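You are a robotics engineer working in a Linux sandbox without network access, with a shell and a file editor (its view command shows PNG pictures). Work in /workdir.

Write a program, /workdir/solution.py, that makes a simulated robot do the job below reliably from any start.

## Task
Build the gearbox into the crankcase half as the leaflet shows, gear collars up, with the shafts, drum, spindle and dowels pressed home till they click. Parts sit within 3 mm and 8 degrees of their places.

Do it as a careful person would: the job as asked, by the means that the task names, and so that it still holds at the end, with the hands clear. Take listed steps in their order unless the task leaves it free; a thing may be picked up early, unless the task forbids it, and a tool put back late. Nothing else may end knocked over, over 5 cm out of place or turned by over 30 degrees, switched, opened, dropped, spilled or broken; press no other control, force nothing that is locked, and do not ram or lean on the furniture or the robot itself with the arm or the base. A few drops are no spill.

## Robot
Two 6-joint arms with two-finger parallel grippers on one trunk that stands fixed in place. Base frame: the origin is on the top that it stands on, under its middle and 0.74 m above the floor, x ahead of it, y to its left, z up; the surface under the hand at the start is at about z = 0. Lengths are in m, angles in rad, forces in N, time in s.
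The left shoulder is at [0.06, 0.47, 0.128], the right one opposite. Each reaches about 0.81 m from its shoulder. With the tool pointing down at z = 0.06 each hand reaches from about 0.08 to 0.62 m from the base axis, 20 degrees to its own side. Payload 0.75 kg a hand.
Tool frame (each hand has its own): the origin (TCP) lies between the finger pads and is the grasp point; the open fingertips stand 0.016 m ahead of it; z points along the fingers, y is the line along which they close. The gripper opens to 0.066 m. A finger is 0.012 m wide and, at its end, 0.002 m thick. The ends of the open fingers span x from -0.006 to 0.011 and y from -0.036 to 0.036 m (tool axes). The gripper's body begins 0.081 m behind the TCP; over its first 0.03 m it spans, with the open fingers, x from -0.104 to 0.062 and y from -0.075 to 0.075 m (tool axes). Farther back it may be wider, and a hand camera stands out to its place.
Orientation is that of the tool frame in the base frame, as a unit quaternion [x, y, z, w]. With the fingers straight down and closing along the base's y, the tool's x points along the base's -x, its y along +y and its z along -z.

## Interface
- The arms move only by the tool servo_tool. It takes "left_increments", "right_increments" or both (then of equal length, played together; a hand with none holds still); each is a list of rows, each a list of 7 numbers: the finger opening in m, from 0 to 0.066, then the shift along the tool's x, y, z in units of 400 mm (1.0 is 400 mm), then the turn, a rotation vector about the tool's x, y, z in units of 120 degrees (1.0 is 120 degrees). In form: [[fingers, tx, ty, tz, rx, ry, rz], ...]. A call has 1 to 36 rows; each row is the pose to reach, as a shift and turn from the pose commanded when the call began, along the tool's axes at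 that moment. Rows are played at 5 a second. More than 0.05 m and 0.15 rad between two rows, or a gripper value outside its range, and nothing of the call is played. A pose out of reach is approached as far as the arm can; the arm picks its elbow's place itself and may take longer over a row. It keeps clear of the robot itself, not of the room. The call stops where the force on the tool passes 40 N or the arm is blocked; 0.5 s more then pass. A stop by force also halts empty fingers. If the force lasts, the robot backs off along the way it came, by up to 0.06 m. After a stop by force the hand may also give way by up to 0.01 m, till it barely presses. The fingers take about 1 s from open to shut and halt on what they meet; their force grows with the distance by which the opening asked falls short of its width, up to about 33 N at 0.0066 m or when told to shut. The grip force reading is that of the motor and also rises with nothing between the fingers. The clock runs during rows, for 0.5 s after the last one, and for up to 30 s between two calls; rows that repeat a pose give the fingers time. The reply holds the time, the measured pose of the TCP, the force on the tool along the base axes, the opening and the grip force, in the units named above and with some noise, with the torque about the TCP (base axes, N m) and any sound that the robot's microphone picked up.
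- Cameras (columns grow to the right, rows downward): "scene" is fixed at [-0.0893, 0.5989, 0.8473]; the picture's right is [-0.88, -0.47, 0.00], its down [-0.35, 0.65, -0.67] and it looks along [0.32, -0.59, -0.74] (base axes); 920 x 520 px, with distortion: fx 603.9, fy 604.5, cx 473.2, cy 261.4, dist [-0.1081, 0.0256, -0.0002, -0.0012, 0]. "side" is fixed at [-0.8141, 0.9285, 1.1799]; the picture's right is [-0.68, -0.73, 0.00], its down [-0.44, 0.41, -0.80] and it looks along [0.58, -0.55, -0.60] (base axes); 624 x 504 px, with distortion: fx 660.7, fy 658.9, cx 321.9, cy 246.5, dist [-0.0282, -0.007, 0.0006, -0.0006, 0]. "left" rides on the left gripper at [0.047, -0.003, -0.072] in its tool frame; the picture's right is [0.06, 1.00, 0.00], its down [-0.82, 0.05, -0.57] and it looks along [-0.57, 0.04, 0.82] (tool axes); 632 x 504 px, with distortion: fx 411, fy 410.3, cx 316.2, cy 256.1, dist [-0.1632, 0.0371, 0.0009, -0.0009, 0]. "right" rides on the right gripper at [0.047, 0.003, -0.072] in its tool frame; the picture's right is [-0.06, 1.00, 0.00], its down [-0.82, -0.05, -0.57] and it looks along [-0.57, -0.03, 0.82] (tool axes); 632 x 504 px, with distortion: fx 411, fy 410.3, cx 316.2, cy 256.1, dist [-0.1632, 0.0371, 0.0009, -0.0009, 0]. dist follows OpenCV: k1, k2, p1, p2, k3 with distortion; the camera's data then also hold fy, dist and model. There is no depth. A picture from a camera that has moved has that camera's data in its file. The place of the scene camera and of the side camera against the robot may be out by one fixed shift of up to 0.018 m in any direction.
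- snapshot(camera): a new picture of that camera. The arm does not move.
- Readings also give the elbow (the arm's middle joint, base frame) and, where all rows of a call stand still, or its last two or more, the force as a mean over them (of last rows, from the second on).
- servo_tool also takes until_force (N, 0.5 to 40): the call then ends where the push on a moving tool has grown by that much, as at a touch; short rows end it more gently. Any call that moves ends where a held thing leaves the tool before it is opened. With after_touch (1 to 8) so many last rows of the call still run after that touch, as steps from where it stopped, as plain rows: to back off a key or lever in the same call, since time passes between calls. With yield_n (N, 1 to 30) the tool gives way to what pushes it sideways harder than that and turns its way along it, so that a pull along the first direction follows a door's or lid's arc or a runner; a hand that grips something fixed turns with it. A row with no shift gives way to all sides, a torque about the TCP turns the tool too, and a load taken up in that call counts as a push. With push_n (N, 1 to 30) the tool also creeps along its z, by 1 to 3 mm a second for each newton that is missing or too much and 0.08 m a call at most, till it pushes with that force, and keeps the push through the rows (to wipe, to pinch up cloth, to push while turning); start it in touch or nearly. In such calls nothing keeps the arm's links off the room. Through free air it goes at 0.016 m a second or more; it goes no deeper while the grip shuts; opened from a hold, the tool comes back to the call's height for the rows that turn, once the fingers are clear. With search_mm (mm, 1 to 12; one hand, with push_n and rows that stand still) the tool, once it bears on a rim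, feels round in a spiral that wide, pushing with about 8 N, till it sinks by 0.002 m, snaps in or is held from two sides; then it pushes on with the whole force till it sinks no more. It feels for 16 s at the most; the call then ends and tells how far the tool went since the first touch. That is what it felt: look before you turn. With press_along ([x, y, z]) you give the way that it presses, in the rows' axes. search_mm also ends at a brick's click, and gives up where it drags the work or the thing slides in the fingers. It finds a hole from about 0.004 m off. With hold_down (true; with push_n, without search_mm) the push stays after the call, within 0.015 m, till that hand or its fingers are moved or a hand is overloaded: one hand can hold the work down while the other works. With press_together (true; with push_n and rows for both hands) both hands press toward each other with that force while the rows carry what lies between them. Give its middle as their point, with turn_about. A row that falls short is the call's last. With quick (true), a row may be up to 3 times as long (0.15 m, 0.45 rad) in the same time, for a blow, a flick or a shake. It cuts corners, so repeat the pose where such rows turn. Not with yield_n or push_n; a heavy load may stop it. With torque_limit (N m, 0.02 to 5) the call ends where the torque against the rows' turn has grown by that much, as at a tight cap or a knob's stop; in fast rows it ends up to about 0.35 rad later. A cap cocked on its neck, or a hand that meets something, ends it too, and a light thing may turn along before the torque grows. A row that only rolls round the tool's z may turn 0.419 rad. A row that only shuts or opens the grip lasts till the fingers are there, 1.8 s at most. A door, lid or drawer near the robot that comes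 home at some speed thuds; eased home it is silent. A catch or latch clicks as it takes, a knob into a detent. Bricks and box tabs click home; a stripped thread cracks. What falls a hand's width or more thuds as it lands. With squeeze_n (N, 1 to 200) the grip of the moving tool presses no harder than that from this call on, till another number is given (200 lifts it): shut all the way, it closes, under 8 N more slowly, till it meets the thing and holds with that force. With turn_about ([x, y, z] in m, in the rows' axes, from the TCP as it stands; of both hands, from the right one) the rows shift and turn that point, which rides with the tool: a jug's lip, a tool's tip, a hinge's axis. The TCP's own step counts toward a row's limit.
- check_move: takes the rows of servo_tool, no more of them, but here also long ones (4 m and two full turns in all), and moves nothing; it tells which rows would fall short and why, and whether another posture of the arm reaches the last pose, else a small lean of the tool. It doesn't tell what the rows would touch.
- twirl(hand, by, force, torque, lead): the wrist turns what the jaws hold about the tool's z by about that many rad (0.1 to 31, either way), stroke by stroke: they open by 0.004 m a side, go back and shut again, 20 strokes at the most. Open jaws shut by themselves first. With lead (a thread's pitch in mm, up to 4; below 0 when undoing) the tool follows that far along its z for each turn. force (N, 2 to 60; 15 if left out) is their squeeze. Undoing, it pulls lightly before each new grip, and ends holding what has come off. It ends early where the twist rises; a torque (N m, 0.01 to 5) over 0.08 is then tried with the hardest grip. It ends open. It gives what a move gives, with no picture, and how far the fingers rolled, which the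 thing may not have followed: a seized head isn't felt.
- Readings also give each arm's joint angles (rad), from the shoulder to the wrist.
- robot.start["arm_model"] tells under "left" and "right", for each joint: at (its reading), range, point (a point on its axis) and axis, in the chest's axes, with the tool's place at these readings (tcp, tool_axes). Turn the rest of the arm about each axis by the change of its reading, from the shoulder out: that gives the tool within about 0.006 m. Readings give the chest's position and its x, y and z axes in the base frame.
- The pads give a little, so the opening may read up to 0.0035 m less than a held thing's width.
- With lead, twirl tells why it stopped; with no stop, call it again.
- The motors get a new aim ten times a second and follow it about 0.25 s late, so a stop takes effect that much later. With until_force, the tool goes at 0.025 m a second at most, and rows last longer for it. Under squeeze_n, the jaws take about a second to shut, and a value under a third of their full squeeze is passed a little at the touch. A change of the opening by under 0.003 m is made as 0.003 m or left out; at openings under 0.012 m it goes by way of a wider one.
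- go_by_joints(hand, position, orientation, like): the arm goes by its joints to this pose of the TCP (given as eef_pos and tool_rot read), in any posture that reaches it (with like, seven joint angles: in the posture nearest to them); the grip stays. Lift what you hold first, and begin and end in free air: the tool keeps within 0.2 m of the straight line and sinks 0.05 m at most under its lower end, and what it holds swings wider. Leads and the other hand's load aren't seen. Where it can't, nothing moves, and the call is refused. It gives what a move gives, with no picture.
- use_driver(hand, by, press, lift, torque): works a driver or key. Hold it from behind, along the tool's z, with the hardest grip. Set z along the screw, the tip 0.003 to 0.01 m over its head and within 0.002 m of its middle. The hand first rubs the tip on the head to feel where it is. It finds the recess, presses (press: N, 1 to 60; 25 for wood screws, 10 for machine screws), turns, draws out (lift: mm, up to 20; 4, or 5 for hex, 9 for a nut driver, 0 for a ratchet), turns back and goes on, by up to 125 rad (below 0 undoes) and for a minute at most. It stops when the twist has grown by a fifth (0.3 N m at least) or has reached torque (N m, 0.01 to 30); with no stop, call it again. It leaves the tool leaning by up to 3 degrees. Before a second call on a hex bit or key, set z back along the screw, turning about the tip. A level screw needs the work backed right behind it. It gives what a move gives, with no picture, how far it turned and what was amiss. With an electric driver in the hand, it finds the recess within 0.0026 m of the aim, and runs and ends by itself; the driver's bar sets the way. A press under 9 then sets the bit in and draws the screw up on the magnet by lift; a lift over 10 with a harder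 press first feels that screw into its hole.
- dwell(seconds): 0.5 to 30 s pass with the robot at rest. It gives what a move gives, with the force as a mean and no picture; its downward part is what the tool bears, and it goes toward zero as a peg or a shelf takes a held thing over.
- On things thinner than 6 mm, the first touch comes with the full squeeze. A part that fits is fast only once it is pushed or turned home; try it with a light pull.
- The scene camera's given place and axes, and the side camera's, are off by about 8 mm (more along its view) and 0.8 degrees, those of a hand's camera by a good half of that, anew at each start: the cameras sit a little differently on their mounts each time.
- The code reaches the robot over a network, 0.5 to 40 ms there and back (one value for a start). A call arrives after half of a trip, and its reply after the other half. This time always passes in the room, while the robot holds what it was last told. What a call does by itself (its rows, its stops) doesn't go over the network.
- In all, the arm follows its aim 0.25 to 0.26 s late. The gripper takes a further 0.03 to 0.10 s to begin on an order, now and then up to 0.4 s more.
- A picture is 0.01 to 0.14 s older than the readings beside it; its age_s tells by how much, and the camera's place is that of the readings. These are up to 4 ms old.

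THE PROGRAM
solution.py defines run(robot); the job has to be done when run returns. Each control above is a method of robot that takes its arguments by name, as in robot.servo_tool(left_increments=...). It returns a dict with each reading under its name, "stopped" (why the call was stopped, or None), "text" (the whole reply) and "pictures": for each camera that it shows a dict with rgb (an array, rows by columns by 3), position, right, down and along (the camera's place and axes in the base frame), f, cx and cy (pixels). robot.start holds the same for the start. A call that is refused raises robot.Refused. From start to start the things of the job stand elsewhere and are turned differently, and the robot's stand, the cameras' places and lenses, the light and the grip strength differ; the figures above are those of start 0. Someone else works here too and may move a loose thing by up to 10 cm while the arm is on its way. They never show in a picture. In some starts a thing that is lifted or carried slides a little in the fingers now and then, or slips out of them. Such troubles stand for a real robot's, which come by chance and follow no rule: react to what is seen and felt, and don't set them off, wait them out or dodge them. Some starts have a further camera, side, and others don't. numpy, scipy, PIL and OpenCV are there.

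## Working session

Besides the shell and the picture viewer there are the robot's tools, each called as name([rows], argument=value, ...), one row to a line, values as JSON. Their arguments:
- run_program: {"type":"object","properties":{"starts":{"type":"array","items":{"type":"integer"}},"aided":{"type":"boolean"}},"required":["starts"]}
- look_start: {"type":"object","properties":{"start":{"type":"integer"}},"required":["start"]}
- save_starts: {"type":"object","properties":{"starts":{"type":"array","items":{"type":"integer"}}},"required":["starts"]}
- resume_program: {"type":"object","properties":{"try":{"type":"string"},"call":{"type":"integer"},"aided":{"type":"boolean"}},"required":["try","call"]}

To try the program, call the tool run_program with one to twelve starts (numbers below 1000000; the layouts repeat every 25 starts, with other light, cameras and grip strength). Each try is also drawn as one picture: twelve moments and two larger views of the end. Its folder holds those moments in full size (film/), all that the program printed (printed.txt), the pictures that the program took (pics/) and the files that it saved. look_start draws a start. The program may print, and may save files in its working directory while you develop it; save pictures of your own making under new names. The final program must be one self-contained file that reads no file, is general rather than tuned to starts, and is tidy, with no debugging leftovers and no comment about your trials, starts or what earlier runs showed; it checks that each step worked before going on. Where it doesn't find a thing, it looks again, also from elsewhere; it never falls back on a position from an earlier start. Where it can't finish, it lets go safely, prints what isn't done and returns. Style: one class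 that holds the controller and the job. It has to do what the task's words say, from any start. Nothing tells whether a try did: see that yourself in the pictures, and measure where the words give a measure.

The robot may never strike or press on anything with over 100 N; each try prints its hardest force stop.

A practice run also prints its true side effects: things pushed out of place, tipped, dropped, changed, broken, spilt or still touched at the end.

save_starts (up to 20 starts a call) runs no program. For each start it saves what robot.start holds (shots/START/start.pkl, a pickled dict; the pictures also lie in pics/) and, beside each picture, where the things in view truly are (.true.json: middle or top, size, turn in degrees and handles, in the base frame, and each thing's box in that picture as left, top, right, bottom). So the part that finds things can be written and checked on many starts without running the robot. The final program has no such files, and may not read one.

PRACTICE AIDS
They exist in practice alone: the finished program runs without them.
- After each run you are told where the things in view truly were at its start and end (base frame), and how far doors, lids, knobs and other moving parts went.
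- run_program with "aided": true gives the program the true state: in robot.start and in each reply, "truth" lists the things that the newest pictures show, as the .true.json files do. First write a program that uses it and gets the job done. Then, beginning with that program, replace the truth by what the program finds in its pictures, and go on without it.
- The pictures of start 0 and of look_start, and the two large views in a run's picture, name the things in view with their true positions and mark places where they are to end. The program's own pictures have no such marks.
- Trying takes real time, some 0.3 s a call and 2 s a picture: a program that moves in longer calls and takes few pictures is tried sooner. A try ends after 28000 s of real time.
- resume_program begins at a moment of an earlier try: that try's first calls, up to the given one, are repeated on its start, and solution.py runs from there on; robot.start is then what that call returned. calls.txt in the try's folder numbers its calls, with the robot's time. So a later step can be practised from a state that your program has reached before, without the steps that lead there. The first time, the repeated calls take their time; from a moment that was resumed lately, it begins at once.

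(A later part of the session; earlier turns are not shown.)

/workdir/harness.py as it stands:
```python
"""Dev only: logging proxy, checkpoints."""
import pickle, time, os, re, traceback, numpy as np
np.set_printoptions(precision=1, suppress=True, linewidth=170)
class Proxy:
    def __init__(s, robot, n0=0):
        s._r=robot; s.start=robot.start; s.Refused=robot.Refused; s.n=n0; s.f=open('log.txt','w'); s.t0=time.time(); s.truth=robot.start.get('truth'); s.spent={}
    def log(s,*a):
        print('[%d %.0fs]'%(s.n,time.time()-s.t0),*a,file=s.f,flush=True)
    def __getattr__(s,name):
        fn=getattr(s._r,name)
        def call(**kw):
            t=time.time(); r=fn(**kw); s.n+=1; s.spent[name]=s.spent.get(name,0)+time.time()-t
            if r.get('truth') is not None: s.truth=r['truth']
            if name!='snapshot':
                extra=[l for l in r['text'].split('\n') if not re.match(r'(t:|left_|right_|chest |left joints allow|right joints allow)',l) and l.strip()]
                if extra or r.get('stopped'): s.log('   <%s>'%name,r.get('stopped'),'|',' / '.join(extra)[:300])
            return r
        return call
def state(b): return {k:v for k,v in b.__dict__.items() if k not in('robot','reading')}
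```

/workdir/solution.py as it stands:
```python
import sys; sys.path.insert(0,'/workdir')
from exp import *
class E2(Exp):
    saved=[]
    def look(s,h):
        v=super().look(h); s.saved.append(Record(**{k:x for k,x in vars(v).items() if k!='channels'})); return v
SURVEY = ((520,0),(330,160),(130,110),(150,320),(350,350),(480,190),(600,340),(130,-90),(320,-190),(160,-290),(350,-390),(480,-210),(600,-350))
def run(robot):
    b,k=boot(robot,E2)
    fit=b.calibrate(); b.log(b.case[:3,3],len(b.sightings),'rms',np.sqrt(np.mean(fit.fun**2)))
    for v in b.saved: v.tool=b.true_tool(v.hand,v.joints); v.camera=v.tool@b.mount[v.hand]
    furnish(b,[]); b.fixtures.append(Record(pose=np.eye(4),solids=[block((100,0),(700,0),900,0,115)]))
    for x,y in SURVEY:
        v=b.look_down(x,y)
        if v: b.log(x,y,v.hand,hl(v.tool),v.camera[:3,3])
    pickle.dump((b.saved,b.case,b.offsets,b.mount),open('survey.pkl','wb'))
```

run_program(starts=[0,6,7,13,15,22])

```text
start 0: the program ran to its end; ended at 125 s after 62 calls; force stops 0; side effects: none; picture: runs/022_start0/film.png
truly, at the start (base frame, m): largest countershaft gear middle [0.065, -0.274, 0.008], turned -161.0 degrees; large countershaft gear middle [0.313, -0.366, 0.008], turned 164.0 degrees; small countershaft gear middle [0.149, -0.137, 0.008], turned 111.0 degrees; smallest countershaft gear middle [0.452, -0.411, 0.007], turned 64.0 degrees; small mainshaft gear middle [0.173, 0.156, 0.008], turned -2.0 degrees; medium mainshaft gear middle [0.284, 0.321, 0.008], turned -166.0 degrees; large mainshaft gear middle [0.105, 0.243, 0.007], turned -82.0 degrees; kick pinion middle [0.291, 0.155, 0.005], turned -154.0 degrees; shift fork middle [0.528, 0.308, 0.008], turned -20.0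 degrees; shift fork middle [0.17, -0.042, 0.008], turned -30.0 degrees; thrust washer middle [0.446, -0.265, 0.025], turned -87.0 degrees; thrust washer middle [0.449, -0.321, 0.025], turned -87.0 degrees; oil strainer middle [0.403, -0.331, 0.033], turned -87.0 degrees; mainshaft middle [0.476, 0.184, 0.051], turned -88.0 degrees; countershaft middle [0.478, 0.134, 0.051], turned -88.0 degrees; shift drum middle [0.235, 0.048, 0.021], turned -179.0 degrees
truly, at the end (base frame, m): largest countershaft gear middle [0.065, -0.274, 0.008], turned -161.0 degrees; large countershaft gear middle [0.313, -0.366, 0.008], turned 164.0 degrees; small countershaft gear middle [0.149, -0.137, 0.008], turned 111.0 degrees; smallest countershaft gear middle [0.452, -0.411, 0.007], turned 64.0 degrees; small mainshaft gear middle [0.173, 0.156, 0.008], turned -2.0 degrees; medium mainshaft gear middle [0.284, 0.321, 0.008], turned -166.0 degrees; large mainshaft gear middle [0.105, 0.243, 0.007], turned -82.0 degrees; kick pinion middle [0.291, 0.155, 0.005], turned -154.0 degrees; shift fork middle [0.528, 0.308, 0.008], turned -20.0 degrees; shift fork middle [0.17, -0.042, 0.008], turned -30.0 degrees; thrust washer middle [0.446, -0.265, 0.025], turned -87.0 degrees; thrust washer middle [0.449, -0.321, 0.025], turned -87.0 degrees; oil strainer middle [0.403, -0.331, 0.033], turned -87.0 degrees; mainshaft middle [0.476, 0.184, 0.051], turned -88.0 degrees; countershaft middle [0.478, 0.134, 0.051], turned -88.0 degrees; shift drum middle [0.235, 0.048, 0.021], turned -179.0 degrees

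start 6: the program ran to its end; ended at 129 s after 62 calls; force stops 0; side effects: none; picture: runs/022_start6/film.png
truly, at the start (base frame, m): largest countershaft gear middle [0.219, -0.204, 0.008], turned 96.0 degrees; large countershaft gear middle [0.105, -0.031, 0.008], turned 88.0 degrees; small countershaft gear middle [0.315, -0.359, 0.008], turned 63.0 degrees; smallest countershaft gear middle [0.568, -0.325, 0.007], turned 1.0 degrees; small mainshaft gear middle [0.219, 0.176, 0.008], turned -155.0 degrees; medium mainshaft gear middle [0.305, 0.198, 0.008], turned -120.0 degrees; large mainshaft gear middle [0.27, 0.315, 0.007], turned -94.0 degrees; kick pinion middle [0.194, 0.253, 0.005], turned 144.0 degrees; shift fork middle [0.163, 0.043, 0.008], turned -90.0 degrees; shift fork middle [0.084, 0.071, 0.008], turned -20.0 degrees; thrust washer middle [0.448, -0.202, 0.025], turned -90.0 degrees; thrust washer middle [0.448, -0.258, 0.025], turned -90.0 degrees; oil strainer middle [0.402, -0.266, 0.033], turned -90.0 degrees; mainshaft middle [0.43, 0.356, 0.051], turned -89.0 degrees; countershaft middle [0.431, 0.306, 0.051], turned -89.0 degrees; shift drum middle [0.421, 0.095, 0.023], turned 141.0 degrees
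truly, at the end (base frame, m): largest countershaft gear middle [0.219, -0.204, 0.008], turned 96.0 degrees; large countershaft gear middle [0.105, -0.031, 0.008], turned 88.0 degrees; small countershaft gear middle [0.315, -0.359, 0.008], turned 63.0 degrees; smallest countershaft gear middle [0.568, -0.325, 0.007], turned 1.0 degrees; small mainshaft gear middle [0.219, 0.176, 0.008], turned -155.0 degrees; medium mainshaft gear middle [0.305, 0.198, 0.008], turned -120.0 degrees; large mainshaft gear middle [0.27, 0.315, 0.007], turned -94.0 degrees; kick pinion middle [0.194, 0.253, 0.005], turned 144.0 degrees; shift fork middle [0.163, 0.043, 0.008], turned -90.0 degrees; shift fork middle [0.084, 0.071, 0.008], turned -20.0 degrees; thrust washer middle [0.448, -0.202, 0.025], turned -90.0 degrees; thrust washer middle [0.448, -0.258, 0.025], turned -90.0 degrees; oil strainer middle [0.402, -0.266, 0.033], turned -90.0 degrees; mainshaft middle [0.43, 0.356, 0.051], turned -89.0 degrees; countershaft middle [0.431, 0.306, 0.051], turned -89.0 degrees; shift drum middle [0.421, 0.095, 0.023], turned 141.0 degrees

start 7: the program ran to its end; ended at 127 s after 62 calls; force stops 0; side effects: none; picture: runs/022_start7/film.png
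truly, at the start (base frame, m): largest countershaft gear middle [0.228, -0.274, 0.008], turned -101.0 degrees; large countershaft gear middle [0.328, -0.31, 0.008], turned -46.0 degrees; small countershaft gear middle [0.211, -0.154, 0.008], turned -91.0 degrees; smallest countershaft gear middle [0.349, -0.214, 0.007], turned 118.0 degrees; small mainshaft gear middle [0.349, 0.237, 0.008], turned 74.0 degrees; medium mainshaft gear middle [0.595, 0.254, 0.008], turned 15.0 degrees; large mainshaft gear middle [0.262, 0.139, 0.007], turned -82.0 degrees; kick pinion middle [0.319, 0.343, 0.005], turned -36.0 degrees; shift fork middle [0.075, 0.166, 0.008], turned 20.0 degrees; shift fork middle [0.516, -0.056, 0.008], turned 15.0 degrees; thrust washer middle [0.47, -0.249, 0.025], turned -59.0 degrees; thrust washer middle [0.498, -0.297, 0.025], turned -59.0 degrees; oil strainer middle [0.463, -0.328, 0.033], turned -59.0 degrees; mainshaft middle [0.468, 0.335, 0.051], turned -100.0 degrees; countershaft middle [0.46, 0.286, 0.051], turned -100.0 degrees; shift drum middle [0.285, 0.26, 0.015], turned 55.0 degrees
truly, at the end (base frame, m): largest countershaft gear middle [0.228, -0.274, 0.008], turned -101.0 degrees; large countershaft gear middle [0.328, -0.31, 0.008], turned -46.0 degrees; small countershaft gear middle [0.211, -0.154, 0.008], turned -91.0 degrees; smallest countershaft gear middle [0.349, -0.214, 0.007], turned 118.0 degrees; small mainshaft gear middle [0.349, 0.237, 0.008], turned 74.0 degrees; medium mainshaft gear middle [0.595, 0.254, 0.008], turned 15.0 degrees; large mainshaft gear middle [0.262, 0.139, 0.007], turned -82.0 degrees; kick pinion middle [0.319, 0.343, 0.005], turned -36.0 degrees; shift fork middle [0.075, 0.166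, 0.008], turned 20.0 degrees; shift fork middle [0.516, -0.056, 0.008], turned 15.0 degrees; thrust washer middle [0.47, -0.249, 0.025], turned -59.0 degrees; thrust washer middle [0.498, -0.297, 0.025], turned -59.0 degrees; oil strainer middle [0.463, -0.328, 0.033], turned -59.0 degrees; mainshaft middle [0.468, 0.335, 0.051], turned -100.0 degrees; countershaft middle [0.46, 0.286, 0.051], turned -100.0 degrees; shift drum middle [0.285, 0.26, 0.015], turned 55.0 degrees

start 13: the program ran to its end; ended at 125 s after 62 calls; force stops 0; side effects: none; picture: runs/022_start13/film.png
truly, at the start (base frame, m): largest countershaft gear middle [0.185, -0.235, 0.008], turned 178.0 degrees; large countershaft gear middle [0.576, -0.459, 0.008], turned 39.0 degrees; small countershaft gear middle [0.306, -0.288, 0.008], turned 8.0 degrees; smallest countershaft gear middle [0.238, -0.162, 0.007], turned -180.0 degrees; small mainshaft gear middle [0.174, 0.038, 0.008], turned 168.0 degrees; medium mainshaft gear middle [0.382, 0.216, 0.008], turned 48.0 degrees; large mainshaft gear middle [0.315, 0.12, 0.007], turned -160.0 degrees; kick pinion middle [0.406, 0.106, 0.005], turned 107.0 degrees; shift fork middle [0.286, 0.239, 0.008], turned 172.0 degrees; shift fork middle [0.165, 0.162, 0.008], turned 104.0 degrees; thrust washer middle [0.502, -0.304, 0.025], turned -96.0 degrees; thrust washer middle [0.496, -0.36, 0.025], turned -96.0 degrees; oil strainer middle [0.45, -0.363, 0.033], turned -96.0 degrees; mainshaft middle [0.489, 0.273, 0.051], turned -85.0 degrees; countershaft middle [0.493, 0.223, 0.051], turned -85.0 degrees; shift drum middle [0.506, -0.058, 0.019], turned -42.0 degrees
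truly, at the end (base frame, m): largest countershaft gear middle [0.185, -0.235, 0.008], turned 178.0 degrees; large countershaft gear middle [0.576, -0.459, 0.008], turned 39.0 degrees; small countershaft gear middle [0.306, -0.288, 0.008], turned 8.0 degrees; smallest countershaft gear middle [0.238, -0.162, 0.007], turned -180.0 degrees; small mainshaft gear middle [0.174, 0.038, 0.008], turned 168.0 degrees; medium mainshaft gear middle [0.382, 0.216, 0.008], turned 48.0 degrees; large mainshaft gear middle [0.315, 0.12, 0.007], turned -160.0 degrees; kick pinion middle [0.406, 0.106, 0.005], turned 107.0 degrees; shift fork middle [0.286, 0.239, 0.008], turned 172.0 degrees; shift fork middle [0.165, 0.162, 0.008], turned 104.0 degrees; thrust washer middle [0.502, -0.304, 0.025], turned -96.0 degrees; thrust washer middle [0.496, -0.36, 0.025], turned -96.0 degrees; oil strainer middle [0.45, -0.363, 0.033], turned -96.0 degrees; mainshaft middle [0.489, 0.273, 0.051], turned -85.0 degrees; countershaft middle [0.493, 0.223, 0.051], turned -85.0 degrees; shift drum middle [0.506, -0.058, 0.019], turned -42.0 degrees

start 15: the program ran to its end; ended at 126 s after 62 calls; force stops 0; side effects: none; picture: runs/022_start15/film.png
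truly, at the start (base frame, m): largest countershaft gear middle [0.149, -0.251, 0.008], turned 114.0 degrees; large countershaft gear middle [0.407, -0.406, 0.008], turned 36.0 degrees; small countershaft gear middle [0.295, -0.431, 0.008], turned -76.0 degrees; smallest countershaft gear middle [0.323, -0.221, 0.007], turned 4.0 degrees; small mainshaft gear middle [0.525, 0.105, 0.008], turned 28.0 degrees; medium mainshaft gear middle [0.168, 0.013, 0.008], turned -69.0 degrees; large mainshaft gear middle [0.24, 0.305, 0.007], turned 129.0 degrees; kick pinion middle [0.688, 0.263, 0.005], turned -22.0 degrees; shift fork middle [0.404, 0.263, 0.008], turned -26.0 degrees; shift fork middle [0.618, 0.299, 0.008], turned -107.0 degrees; thrust washer middle [0.513, -0.246, 0.025], turned -112.0 degrees; thrust washer middle [0.492, -0.298, 0.025], turned -112.0 degrees; oil strainer middle [0.446, -0.288, 0.033], turned -112.0 degrees; mainshaft middle [0.477, 0.345, 0.051], turned -84.0 degrees; countershaft middle [0.482, 0.295, 0.051], turned -84.0 degrees; shift drum middle [0.317, 0.217, 0.015], turned -133.0 degrees
truly, at the end (base frame, m): largest countershaft gear middle [0.149, -0.251, 0.008], turned 114.0 degrees; large countershaft gear middle [0.407, -0.406, 0.008], turned 36.0 degrees; small countershaft gear middle [0.295, -0.431, 0.008], turned -76.0 degrees; smallest countershaft gear middle [0.323, -0.221, 0.007], turned 4.0 degrees; small mainshaft gear middle [0.525, 0.105, 0.008], turned 28.0 degrees; medium mainshaft gear middle [0.168, 0.013, 0.008], turned -69.0 degrees; large mainshaft gear middle [0.24, 0.305, 0.007], turned 129.0 degrees; kick pinion middle [0.688, 0.263, 0.005], turned -22.0 degrees; shift fork middle [0.404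, 0.263, 0.008], turned -26.0 degrees; shift fork middle [0.618, 0.299, 0.008], turned -107.0 degrees; thrust washer middle [0.513, -0.246, 0.025], turned -112.0 degrees; thrust washer middle [0.492, -0.298, 0.025], turned -112.0 degrees; oil strainer middle [0.446, -0.288, 0.033], turned -112.0 degrees; mainshaft middle [0.477, 0.345, 0.051], turned -84.0 degrees; countershaft middle [0.482, 0.295, 0.051], turned -84.0 degrees; shift drum middle [0.317, 0.217, 0.015], turned -133.0 degrees

start 22: the program ran to its end; ended at 127 s after 62 calls; force stops 0; side effects: none; picture: runs/022_start22/film.png
truly, at the start (base frame, m): largest countershaft gear middle [0.095, -0.117, 0.008], turned -146.0 degrees; large countershaft gear middle [0.647, -0.28, 0.008], turned 64.0 degrees; small countershaft gear middle [0.253, -0.381, 0.008], turned -118.0 degrees; smallest countershaft gear middle [0.188, -0.029, 0.007], turned -158.0 degrees; small mainshaft gear middle [0.096, 0.047, 0.008], turned 45.0 degrees; medium mainshaft gear middle [0.227, 0.241, 0.008], turned -9.0 degrees; large mainshaft gear middle [0.104, 0.23, 0.007], turned -166.0 degrees; kick pinion middle [0.46, 0.118, 0.005], turned 2.0 degrees; shift fork middle [0.57, 0.276, 0.008], turned -41.0 degrees; shift fork middle [0.184, 0.118, 0.008], turned -169.0 degrees; thrust washer middle [0.442, -0.263, 0.025], turned -99.0 degrees; thrust washer middle [0.433, -0.318, 0.025], turned -99.0 degrees; oil strainer middle [0.387, -0.319, 0.033], turned -99.0 degrees; mainshaft middle [0.404, 0.339, 0.051], turned -95.0 degrees; countershaft middle [0.4, 0.289, 0.051], turned -95.0 degrees; shift drum middle [0.423, -0.078, 0.023], turned -49.0 degrees
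truly, at the end (base frame, m): largest countershaft gear middle [0.095, -0.117, 0.008], turned -146.0 degrees; large countershaft gear middle [0.647, -0.28, 0.008], turned 64.0 degrees; small countershaft gear middle [0.253, -0.381, 0.008], turned -118.0 degrees; smallest countershaft gear middle [0.188, -0.029, 0.007], turned -158.0 degrees; small mainshaft gear middle [0.096, 0.047, 0.008], turned 45.0 degrees; medium mainshaft gear middle [0.227, 0.241, 0.008], turned -9.0 degrees; large mainshaft gear middle [0.104, 0.23, 0.007], turned -166.0 degrees; kick pinion middle [0.46, 0.118, 0.005], turned 2.0 degrees; shift fork middle [0.57, 0.276, 0.008], turned -41.0 degrees; shift fork middle [0.184, 0.118, 0.008], turned -169.0 degrees; thrust washer middle [0.442, -0.263, 0.025], turned -99.0 degrees; thrust washer middle [0.433, -0.318, 0.025], turned -99.0 degrees; oil strainer middle [0.387, -0.319, 0.033], turned -99.0 degrees; mainshaft middle [0.404, 0.339, 0.051], turned -95.0 degrees; countershaft middle [0.4, 0.289, 0.051], turned -95.0 degrees; shift drum middle [0.423, -0.078, 0.023], turned -49.0 degrees
```

```bash
cd /workdir; for d in runs/022*; do echo $d $(stat -c %y $d/solution.py | cut -c12-19) $(stat -c %y $d/survey.pkl | cut -c12-19); head -1 $d/log.txt; grep servo_tool $d/log.txt | cut -c1-200; done; cat runs/022_start0/log.txt
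```

```text
runs/022_start0 21:56:27 21:57:35
[34 37s] [317.1 -50.6  -0. ] 15 rms 1.0835149480501494
runs/022_start13 21:56:29 21:57:36
[34 38s] [378.6 -99.2  -0.3] 15 rms 1.0206382986816374
runs/022_start15 21:56:30 21:57:36
[34 37s] [368.7   1.6  -0.1] 16 rms 1.1922084429237325
runs/022_start22 21:56:41 21:57:45
[34 35s] [334.8  -0.7  -0.1] 16 rms 1.2355191474100302
runs/022_start6 21:56:29 21:57:38
[34 37s] [325.6   4.2  -0.1] 16 rms 1.347905242700453
runs/022_start7 21:56:40 21:57:45
[34 36s] [377.4  -1.8  -0.1] 16 rms 0.7019554974849032
[34 37s] [317.1 -50.6  -0. ] 15 rms 1.0835149480501494
[37 41s] 520 0 left (120, -32) [493.9  53.6 304.5]
[39 43s] 330 160 left (60, -20) [331.7 151.8 310.1]
[41 45s] 130 110 left (30, -20) [125.8 102.  311.6]
[43 47s] 150 320 left (90, -32) [154.6 379.5 305.6]
[45 49s] 350 350 left (90, -20) [353.7 343.3 305.6]
[47 51s] 480 190 left (90, -20) [484.2 184.5 310.5]
[49 53s] 600 340 left (150, -20) [607.3 341.6 307.8]
[52 57s] 130 -90 right (-30, -20) [129.5 -78.9 312. ]
[54 59s] 320 -190 right (-60, -20) [ 324.2 -184.1  312.7]
[56 61s] 160 -290 right (30, -32) [ 207.6 -252.1  302.8]
[58 63s] 350 -390 right (0, -21) [ 344.1 -381.9  307.6]
[60 65s] 480 -210 right (-90, -20) [ 488.7 -205.6  310.2]
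[62 67s] 600 -350 right (-150, -20) [ 608.3 -357.   312.1]
```

```bash
cd /workdir && ls && wc -l gearbox.py exp.py harness.py truthworld.py && sed -n 1,420p gearbox.py
```

```text
__pycache__
an1.py
ba0.py
ba1.py
ba2.py
ba3.py
dev.py
exp.py
fits.py
fr.py
fr2.py
gearbox.py
harness.py
kf.py
kin.py
mont.py
moves.py
pics
plot.py
runs
shots
show.py
solution.py
start0
tmp
truthworld.py
vis.py
 1006 gearbox.py
   52 exp.py
   19 harness.py
   26 truthworld.py
 1103 total
"""Builds the gearbox into the crankcase half, in the leaflet's order.

Lengths are in millimetres, angles in radians, and poses are 4 x 4 matrices in the base frame.
"""
from types import SimpleNamespace as Record

import cv2
import numpy as np
from scipy.ndimage import map_coordinates
from scipy.optimize import least_squares

DEG = np.pi / 180
X, Y, Z = np.eye(3)


# ---------------------------------------------------------------- poses

def shift(x=0.0, y=0.0, z=0.0):
    pose = np.eye(4)
    pose[:3, 3] = x, y, z
    return pose


def turn(rotation_vector):
    pose = np.eye(4)
    pose[:3, :3] = cv2.Rodrigues(np.asarray(rotation_vector, float))[0]
    return pose


def motion(twist):
    """The pose for a shift and a rotation vector."""
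    pose = turn(twist[3:])
    pose[:3, 3] = twist[:3]
    return pose


def twist_of(pose):
    rotation = pose[:3, :3]
    axis = np.array([rotation[2, 1] - rotation[1, 2], rotation[0, 2] - rotation[2, 0],
                     rotation[1, 0] - rotation[0, 1]]) / 2
    sine, cosine = np.linalg.norm(axis), (np.trace(rotation) - 1) / 2
    if cosine < -0.99:
        return np.r_[pose[:3, 3], cv2.Rodrigues(rotation)[0].ravel()]
    return np.r_[pose[:3, 3], axis * (np.arctan2(sine, cosine) / max(sine, 1e-12))]


def inverse(pose):
    result = np.eye(4)
    result[:3, :3] = pose[:3, :3].T
    result[:3, 3] = -pose[:3, 3] @ pose[:3, :3]
    return result


def carry(pose, points):
    return np.asarray(points, float) @ pose[:3, :3].T + pose[:3, 3]


def unit(vectors):
    return vectors / np.maximum(np.linalg.norm(vectors, axis=-1, keepdims=True), 1e-12)


def pointing_down(heading=0.0, lean=0.0):
    """The tool's attitude; with a lean above zero the fingertips lead along the heading."""
    return turn(Z * heading) @ turn(Y * (np.pi - lean))


# ---------------------------------------------------------------- the arms

SIDE = {"left": -1, "right": 1}
OTHER = {"left": "right", "right": "left"}
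SHOULDER = {"left": np.array([60.0, 470.0, 127.9]), "right": np.array([60.0, -470.0, 127.9])}
UPPER_ARM, FOREARM, WRIST_TO_TCP = np.array([59.5, 0.0, 300.0]), 300.0, 199.7
JOINT_RANGE = np.array([[-3.05, -1.81, 0.30, -3.05, 0.20, -3.05], [1.34, 1.22, 3.10, 3.05, 2.19, 3.05]])
JOINT_PLAY = np.array([4.5, 2.0, 3.0, 2.0, 1.5, 3.0]) * 1e-3
JOINT_PLAY_BY_LOAD = np.array([0.0, 1.05, 0.0, 0.0, 0.0, 0.0]) * 1e-3
JOINT_SAG = np.array([0.0, 2.4, 2.6, 6.0, 2.0, 0.0]) * 1e-3
JOINT_STIFFNESS = np.array([70.0, 200.0, 220.0, 45.0, 75.0, 24.0])
CAMERA_MOUNT = {"left": motion(np.r_[47.0, -3.4, -71.3, np.array([-28.04, -26.46, 83.54]) * DEG]),
                "right": motion(np.r_[46.9, 2.5, -71.7, np.array([-26.82, -28.52, 90.14]) * DEG])}


def arm_chain(hand, joints):
    """The tool's pose, and a point on each joint's axis with that axis."""
    axes = np.array([Z * SIDE[hand], Y, Y, Z * SIDE[hand], Y, Z * SIDE[hand]])
    links = (SHOULDER[hand], np.zeros(3), UPPER_ARM, Z * FOREARM, np.zeros(3), np.zeros(3))
    pose, points, directions = np.eye(4), [], []
    for link, axis, angle in zip(links, axes, joints):
        pose = pose @ motion(np.r_[link, axis * angle])
        points.append(pose[:3, 3])
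        directions.append(pose[:3, :3] @ axis)
    return pose @ shift(z=WRIST_TO_TCP), np.array(points), np.array(directions)


def arm_joints(hand, pose):
    """The elbow-up joint angles for a tool pose; a pose out of reach gives a stretched elbow."""
    wrist = pose[:3, 3] - WRIST_TO_TCP * pose[:3, 2] - SHOULDER[hand]
    upper, crook = np.linalg.norm(UPPER_ARM), np.arctan2(UPPER_ARM[0], UPPER_ARM[2])
    bearing = np.arctan2(wrist[1], wrist[0])
    bend = np.arccos(np.clip((wrist @ wrist - upper ** 2 - FOREARM ** 2) / (2 * upper * FOREARM), -1, 1))
    pitch = (np.arctan2(np.hypot(wrist[0], wrist[1]), wrist[2])
             - np.arctan2(FOREARM * np.sin(bend), upper + FOREARM * np.cos(bend)))
    rest = (turn(Z * bearing) @ turn(Y * (pitch + bend))).T @ pose
    side = SIDE[hand]
    return np.array([bearing * side, pitch - crook, bend + crook, np.arctan2(rest[1, 2], rest[0, 2]) * side,
                     np.arccos(np.clip(rest[2, 2], -1, 1)), np.arctan2(rest[2, 1], -rest[2, 0]) * side])


def within_reach(hand, pose):
    """The pose, drawn toward the shoulder at its own height if it lies too far out."""
    wrist = pose[:3, 3] - WRIST_TO_TCP * pose[:3, 2] - SHOULDER[hand]
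    spread = np.hypot(wrist[0], wrist[1])
    excess = max(0.0, 1 - np.sqrt(max(598 ** 2 - wrist[2] ** 2, 1.0)) / spread)
    return shift(*(-excess * wrist[:2])) @ pose


def joint_margin(joints):
    """How far the joints are from their limits, and the upper arm from leaning out over the stand's side."""
    return min((joints - JOINT_RANGE[0]).min(), (JOINT_RANGE[1] - joints).min(),
               0.19 + np.sin(joints[1]) * np.sin(joints[0]))


def sag_and_play(hand, joints):
    """How far the arm's weight turns each joint, and how far a motor must lead its joint to overcome friction."""
    tool, points, axes = arm_chain(hand, joints)
    torque = np.zeros(6)
    for mass, centre, carried_by in ((0.8, 0.3 * points[1] + 0.7 * points[2], 2),
                                     (0.9, 0.5 * (points[2] + points[3]), 3),
                                     (0.9, carry(tool, [-10, 0, -125]), 6)):
        lever = centre - points[:carried_by]
        torque[:carried_by] += 9.81e-3 * mass * (lever[:, 0] * axes[:carried_by, 1] - lever[:, 1] * axes[:carried_by, 0])
    return JOINT_SAG * torque, JOINT_PLAY + JOINT_PLAY_BY_LOAD * abs(torque)


# ---------------------------------------------------------------- shapes

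def disc(radius, bottom, top, x=0.0, y=0.0):
    """A solid is an upright prism: centre, yaw, half length, half width, corner radius, bottom, top."""
    return x, y, 0.0, 0.0, 0.0, radius, bottom, top


def block(start, end, width, bottom, top):
    (x, y), (dx, dy) = np.add(start, end) / 2, np.subtract(end, start)
    return x, y, np.arctan2(dy, dx), np.hypot(dx, dy) / 2, width / 2, 0.0, bottom, top


def wall(corners, width, bottom, top):
    return [block(start, end, width, bottom, top) for start, end in zip(corners, corners[1:])]


def distances(solids, points):
    """The signed distance from each point to the nearest of the solids."""
    x, y, yaw, length, width, radius, bottom, top = np.asarray(solids, np.float32).T
    points = np.asarray(points, np.float32)
    dx, dy = points[..., :1] - x, points[..., 1:2] - y
    along = abs(dx * np.cos(yaw) + dy * np.sin(yaw)) - length
    across = abs(dy * np.cos(yaw) - dx * np.sin(yaw)) - width
    flat = np.hypot(np.maximum(along, 0), np.maximum(across, 0)) + np.minimum(np.maximum(along, across), 0) - radius
    tall = np.maximum(points[..., 2:] - top, bottom - points[..., 2:])
    return (np.hypot(np.maximum(flat, 0), np.maximum(tall, 0)) + np.minimum(np.maximum(flat, tall), 0)).min(-1)


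def outline(solid, spacing):
    """Points round a solid's footprint, and their outward normals."""
    x, y, yaw, length, width, radius = solid[:6]
    if radius:
        angles = np.linspace(0, 2 * np.pi, int(2 * np.pi * radius / spacing) + 4, endpoint=False)
        normals = np.c_[np.cos(angles), np.sin(angles), 0 * angles]
        return [x, y, 0] + radius * normals, normals
    corners = np.array([[1, 1, 0], [-1, 1, 0], [-1, -1, 0], [1, -1, 0]]) * [length, width, 0]
    sides = [np.linspace(a, b, int(np.linalg.norm(b - a) / spacing) + 1, endpoint=False)
             for a, b in zip(corners, np.roll(corners, -1, 0))]
    normals = np.concatenate([np.tile(normal, (len(side), 1)) for side, normal in zip(sides, (Y, -X, -Y, X))])
    return carry(shift(x, y) @ turn(Z * yaw), np.concatenate(sides)), carry(turn(Z * yaw), normals)


def skin(solids, spacing):
    """Points on the sides of the solids."""
    return np.concatenate([outline(solid, spacing)[0] + Z * height for solid in solids
                           for height in np.linspace(solid[6], solid[7], int((solid[7] - solid[6]) / spacing) + 2)])


def finger_slice(z):
    """The finger's extent along the tool's x and, from its pad outward, along y."""
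    sections = np.array([[-72, -30, 24, 8, 30], [-50, -33, 29, 7, 27], [-20, -20, 18, 3.5, 18],
                         [0, -11, 13, 1, 10], [16, -4.5, 9.5, 0, 2.5]])
    return [np.interp(z, sections[:, 0], column) for column in sections[:, 1:].T]


def finger_skin():
    slices = []
    for z in (16, 13, 10, 6, 2, -2, -7, -12, -18, -25, -32, -40, -48, -56, -64, -72):
        back, front, inner, outer = finger_slice(z)
        middle = (inner + outer) / 2
        slices.append(outline(block((back, middle), (front, middle), outer - inner, z, z), 4.5 - z / 16)[0] + Z * z)
    return np.concatenate(slices)


FINGER = finger_skin()
FINGER_FACE = np.array([[x, 0, z] for z in np.arange(-24, 16.1, 1.0) for x in np.linspace(*finger_slice(z)[:2], 12)])
HAND_BODY = np.concatenate([
    skin([block((-38, 0), (30, 0), 158, -108, -71), block((20, 0), (64, 0), 26, -125, -68),
          block((-122, 0), (-45, 0), 58, -150, -87), block((-18, 0), (10, 0), 130, -72, -71),
          block((-100, 0), (-65, 0), 20, -88, -87)], 13),
    skin([block((-52, 0), (32, 0), 76, -235, -110)], 24)])


def hand_skin(opening):
    finger = FINGER + Y * opening / 2
    return np.concatenate([finger, finger * [1, -1, 1], HAND_BODY])


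def pinch_pose(x, y, low, high, attitude):
    """The tool pose whose pads reach down to `low` and, up to `high`, are centred on the place."""
    face = carry(attitude, FINGER_FACE)
    lowest = face[:, 2].min()
    centre = face[face[:, 2] <= lowest + high - low].mean(0)
    return shift(x - centre[0], y - centre[1], low - lowest) @ attitude


# ---------------------------------------------------------------- the parts

def model(kind, solids, bore=0.0, **more):
    """A part as it stands when built in, with its origin on its axis at its foot."""
    return Record(kind=kind, solids=np.array(solids), skin=skin(solids, 6), bore=bore,
                  height=max(solid[7] for solid in solids), radius=max(solid[5] for solid in solids), **more)


def gear(diameter, collar, height, colour):
    return model("gear", [disc(diameter / 2, 0, 10), disc(collar / 2, 10, height)], 7.5, colour=colour)


PRONG = [(47, 14.7), (39, 14.7), (30.5, 11), (25.5, 3)]
MODELS = {
    "mainshaft": model("shaft", [disc(5, 0, 10), disc(10, 10, 26), disc(7.4, 26, 79), disc(6.7, 79, 85), disc(5, 85, 89)], colour="grey"),
    "countershaft": model("shaft", [disc(5, 0, 10), disc(7.4, 10, 79), disc(6.7, 79, 85), disc(5, 85, 89)], colour="dark"),
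    "kick spindle": model("shaft", [disc(5, 0, 10), disc(11, 10, 13), disc(7.4, 13, 103)], colour="brown"),
    "largest countershaft gear": gear(58, 24, 16, "dark"),
    "large countershaft gear": gear(52, 24, 16, "dark"),
    "small countershaft gear": gear(46, 24, 16, "dark"),
    "smallest countershaft gear": gear(37, 24, 13, "dark"),
    "small mainshaft gear": gear(26, 21, 16, "grey"),
    "medium mainshaft gear": gear(32, 23, 16, "grey"),
    "large mainshaft gear": gear(42, 23, 13, "grey"),
    "kick pinion": model("gear", [disc(14.5, 0, 10)], 7.5, colour="brown"),
    "shift fork": model("fork", [disc(8, 0, 16), block((5, 0), (27, 0), 11.5, 0, 4), *wall(PRONG, 4.3, 0, 4),
                                 *wall(np.multiply(PRONG, [1, -1]), 4.3, 0, 4)], 5.3, colour="yellow"),
    "thrust washer": model("washer", [disc(13, 0, 2)], 7.7, colour="grey"),
    "shift drum": model("drum", [disc(5, 0, 10), disc(15, 10, 70), disc(5.5, 70, 80)], colour="grey"),
    "oil strainer": model("strainer", [block((-18, 0), (18, 0), 5, 0, 34)], colour="dark"),
    "case dowel": model("dowel", [disc(5, 0, 20)], 3.5, colour="grey")}

MAIN, COUNTER, RAIL, SPINDLE = (0, 0), (0, -40), (35.5, -20), (-23.7, -77.9)


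def stage(name, place, seat, entry, drops=(0,), yaw=0.0):
    """A part's place in the case, the heights of its foot when seated and when entering, and where it may be let go."""
    return Record(name=name, place=place, seat=seat, entry=entry, drops=drops, yaw=yaw * DEG)


STAGES = (
    stage("mainshaft", MAIN, 28, 40, (3,)), stage("countershaft", COUNTER, 28, 40, (3,)),
    stage("largest countershaft gear", COUNTER, 40, 117, (0, 8, 16)),
    stage("small mainshaft gear", MAIN, 56, 117, (0, 8)), stage("large countershaft gear", COUNTER, 56, 117, (0, 8)),
    stage("shift fork", RAIL, 66, 106, yaw=-150.6),
    stage("medium mainshaft gear", MAIN, 72, 117, (0, 8)), stage("small countershaft gear", COUNTER, 72, 117, (0, 8)),
    stage("shift fork", RAIL, 82, 106, yaw=150.6),
    stage("large mainshaft gear", MAIN, 88, 117, (0, 6)), stage("smallest countershaft gear", COUNTER, 88, 117, (0, 6)),
    stage("thrust washer", MAIN, 101, 117, (1, 4)), stage("thrust washer", COUNTER, 101, 117, (1, 4)),
    stage("kick spindle", SPINDLE, 28, 40, (3,)), stage("shift drum", (63, -20), 28, 40, (3,)),
    stage("kick pinion", SPINDLE, 41, 131, (0, 8, 16, 26)), stage("oil strainer", (-43.2, 22), 22, 44, (0, 5, 10), 90),
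    stage("case dowel", (-50, 72), 45, 55, (4, 6)), stage("case dowel", (52, -94), 45, 55, (4, 6)))

RIM = [(-59, -75), (-60, 0), (-56, 50), (-47, 85), (-30, 106), (0, 114), (30, 108), (48, 90), (55, 60), (63, 30),
       (82, 5), (87, -20), (81, -55), (62, -86), (35, -100), (-10, -111), (-40, -104), (-54, -92), (-59, -75)]
CASE = [block((-80, -2.5), (110, -2.5), 265, 0, 8), block((-55, -5), (50, -5), 190, 0, 22), *wall(RIM, 9, 0, 54),
        disc(19.5, 0, 40, *MAIN), disc(19.5, 0, 40, *COUNTER), disc(33.5, 0, 39, 6, 72), disc(12, 0, 40, *SPINDLE),
        disc(12, 0, 40, 63, -20), disc(10, 0, 55, -50, 72), disc(10, 0, 55, 52, -94),
        disc(6.5, 0, 66, *RAIL), disc(5, 0, 106, *RAIL),
        block((-43.2, 0), (-43.2, 8), 13, 0, 44), block((-43.2, 36), (-43.2, 44), 13, 0, 44),
        *(disc(7, 0, 54, *lug) for lug in ((-62, 33), (-62, -77), (-12, -113), (75, -58), (87, 2), (55, 72), (42, 101), (-14, 114))),
        *(disc(8, 0, 15, x, y) for x in (-68, 98) for y in (-123, 118))]
ROBOT = [disc(54, 0, 65), disc(42, 0, 130), disc(28, 0, 260, -20),
         *(disc(radius, 0, top, *SHOULDER[hand][:2]) for hand in SIDE for radius, top in ((108, 16), (72, 90), (64, 200)))]
SHAFT_RACK = [block((-103, 0), (110, 0), 46, 0, 16)]
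WASHER_RACK = [block((-72, -7), (64, -7), 90, 0, 16), block((-33, 4), (-33, 36), 7, 0, 24),
               block((23, 4), (23, 36), 7, 0, 24), block((10, -28), (56, -28), 18, 0, 24)]


# ---------------------------------------------------------------- pictures

def project(view, points):
    local = carry(inverse(view.camera), points)
    depth = np.maximum(local[..., 2], 1.0)
    x, y = np.clip(local[..., 0] / depth, -1.4, 1.4), np.clip(local[..., 1] / depth, -1.4, 1.4)
    k1, k2, p1, p2 = view.distortion[:4]
    r2 = x * x + y * y
    gain = 1 + k1 * r2 + k2 * r2 * r2
    bent = np.stack([x * gain + 2 * p1 * x * y + p2 * (r2 + 2 * x * x),
                     y * gain + p1 * (r2 + 2 * y * y) + 2 * p2 * x * y], -1)
    return bent * view.focal + view.centre


def sight_lines(view, pixels):
    matrix = np.array([[view.focal[0], 0, view.centre[0]], [0, view.focal[1], view.centre[1]], [0, 0, 1]])
    flat = cv2.undistortPointsIter(np.asarray(pixels, float).reshape(-1, 1, 2), matrix, view.distortion,
                                   None, None, (cv2.TERM_CRITERIA_COUNT, 12, 0)).reshape(-1, 2)
    return np.c_[flat, np.ones(len(flat))] @ view.camera[:3, :3].T


def onto_level(view, pixels, height):
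    lines, eye = sight_lines(view, pixels), view.camera[:3, 3]
    return eye + lines * ((height - eye[2]) / np.minimum(lines[:, 2], -1e-3))[:, None]


def sample(image, pixels):
    return map_coordinates(image, [pixels[..., 1], pixels[..., 0]], order=1, mode="nearest")


def colour_channels(rgb):
    red, green, blue = cv2.split(cv2.GaussianBlur(rgb.astype(np.float32), (0, 0), 0.7))
    return {"light": np.log((red + green + blue) / 3 + 8), "red": 2 * (red - green) / (red + green + 16),
            "blue": 2 * (blue - red) / (blue + red + 16)}


def finger_mask(view):
    mask = np.zeros(view.rgb.shape[:2], np.uint8)
    camera = Record(**{**vars(view), "camera": inverse(view.tool) @ view.camera})
    for side in (1, -1):
        finger = (FINGER[FINGER[:, 2] > -58] + Y * (view.width / 2 - 0.3)) * [1, side, 1]
        cv2.fillConvexPoly(mask, cv2.convexHull(project(camera, finger).astype(np.int32)), 1)
    return cv2.dilate(mask, np.ones((5, 5), np.uint8)) > 0


def edge_field(view):
    """Edge strength and direction at each pixel, as a complex number of twice the normal's angle."""
    if not hasattr(view, "edges"):
        field = 0
        for name, gain in (("light", 1.0), ("red", 1.3), ("blue", 1.6)):
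            smooth = cv2.GaussianBlur(view.channels[name], (0, 0), 0.5 if name == "light" else 0.9)
            field = field + (gain / 8 * (cv2.Sobel(smooth, -1, 1, 0) + 1j * cv2.Sobel(smooth, -1, 0, 1))) ** 2
        view.hidden = finger_mask(view)
        view.edges = np.where(view.hidden, 0, field).astype(np.complex64)
    return view.edges


def steady_edges(fields):
    """The edges that at least two of the fields share."""
    best, agreement = fields[0], 0
    for index, first in enumerate(fields):
        for second in fields[:index]:
            shared = (first * second.conj()).real / (np.sqrt(abs(first * second)) + 1e-9)
            shared = np.minimum(shared, 3 * np.minimum(abs(first), abs(second)))
            both = (first + second) / (abs(first + second) + 1e-9) * np.maximum(shared, 0)
            best, agreement = np.where(shared >= agreement, both, best * (agreement > 0)), np.maximum(shared, agreement)
    return best


def visible_edges(view, shape, pose, spacing):
    """Points on the part's edges that the camera can see, in the part's frame, with their picture normals."""
    eye, points, tangents = carry(inverse(pose), view.camera[:3, 3]), [], []
    for index, solid in enumerate(shape.solids):
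        rim, normals = outline(solid, spacing)
        x, y, _, _, _, radius, bottom, top = solid
        groups = [(rim + Z * height, np.cross(Z, normals)) for height in (bottom, top)]
        span = np.hypot(eye[0] - x, eye[1] - y)
        if radius and span > radius:
            angles = np.arctan2(eye[1] - y, eye[0] - x) + np.array([-1, 1]) * np.arccos(radius / span)
            posts = np.c_[x + radius * np.cos(angles), y + radius * np.sin(angles), [0, 0]]
        else:
            posts = rim[(normals != np.roll(normals, 1, 0)).any(1)] if top - bottom > 10 and not radius else []
        heights = np.arange(bottom + spacing, top - spacing / 2, spacing)[:, None]
        groups += [(post + heights * Z, np.tile(Z, (len(heights), 1))) for post in posts]
        own, directions = (np.concatenate(column) for column in zip(*groups))
        if len(shape.solids) > 1:
            free = distances(np.delete(shape.solids, index, 0), own) > 0.3
            own, directions = own[free], directions[free]
        points.append(own)
        tangents.append(directions)
    for height in (0, shape.height) if shape.bore else ():
        rim, normals = outline(disc(shape.bore, 0, 0), spacing / 2)
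        points.append(rim + Z * height)
        tangents.append(np.cross(Z, normals))
    points, tangents = np.concatenate(points), np.concatenate(tangents)
    rays = points[:, None] + unit(eye - points)[:, None] * np.geomspace(1.2, 90, 16)[:, None]
    clear = (distances(shape.solids, rays) > -0.12).all(1)
    points, tangents = points[clear], tangents[clear]
    pixels = project(view, carry(pose, points))
    along = unit(project(view, carry(pose, points + 0.1 * tangents)) - pixels)
    edge_field(view)
    shown = (pixels > 4).all(1) & (pixels < np.array(view.rgb.shape[1::-1]) - 5).all(1)
    shown[shown] = ~view.hidden[tuple(pixels[shown].round().astype(int).T[::-1])]
    return points[shown], np.c_[along[:, 1], -along[:, 0]][shown]


def edge_match(view, pixels, normals):
    """How well the picture has an edge with these normals at these pixels, from -1 to 1, and its strength."""
    field = sample(edge_field(view), pixels)
    strength = (field * (normals[..., 0] - 1j * normals[..., 1]) ** 2).real
    return strength / (abs(field) + 0.025 ** 2), np.sqrt(np.maximum(strength, 0))


def fit_part(views, shape, pose, freedom):
    """Fits a part's edges to pictures, from a pose that may be off by a few of `freedom`'s twists.

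    The twists are in the part's frame. Gives the pose and the share of its edges that were found.
    """
    spacing = max(0.7, min(np.linalg.norm(view.camera[:3, 3] - pose[:3, 3]) for view in views) / 130)

    def linearised(weights):
        moved = pose @ motion(weights @ freedom)
        for view in views:
            points, normals = visible_edges(view, shape, moved, spacing)
            pixels = project(view, carry(moved, points))
            slopes = np.stack([project(view, carry(pose @ motion(weights @ freedom + 0.05 * twist), points)) - pixels
                               for twist in freedom], -1) / 0.05
            yield view, pixels, normals, slopes

    def refine(weights, reaches):
        for reach in reaches:
            rows, misses, trust = [], [], []
```

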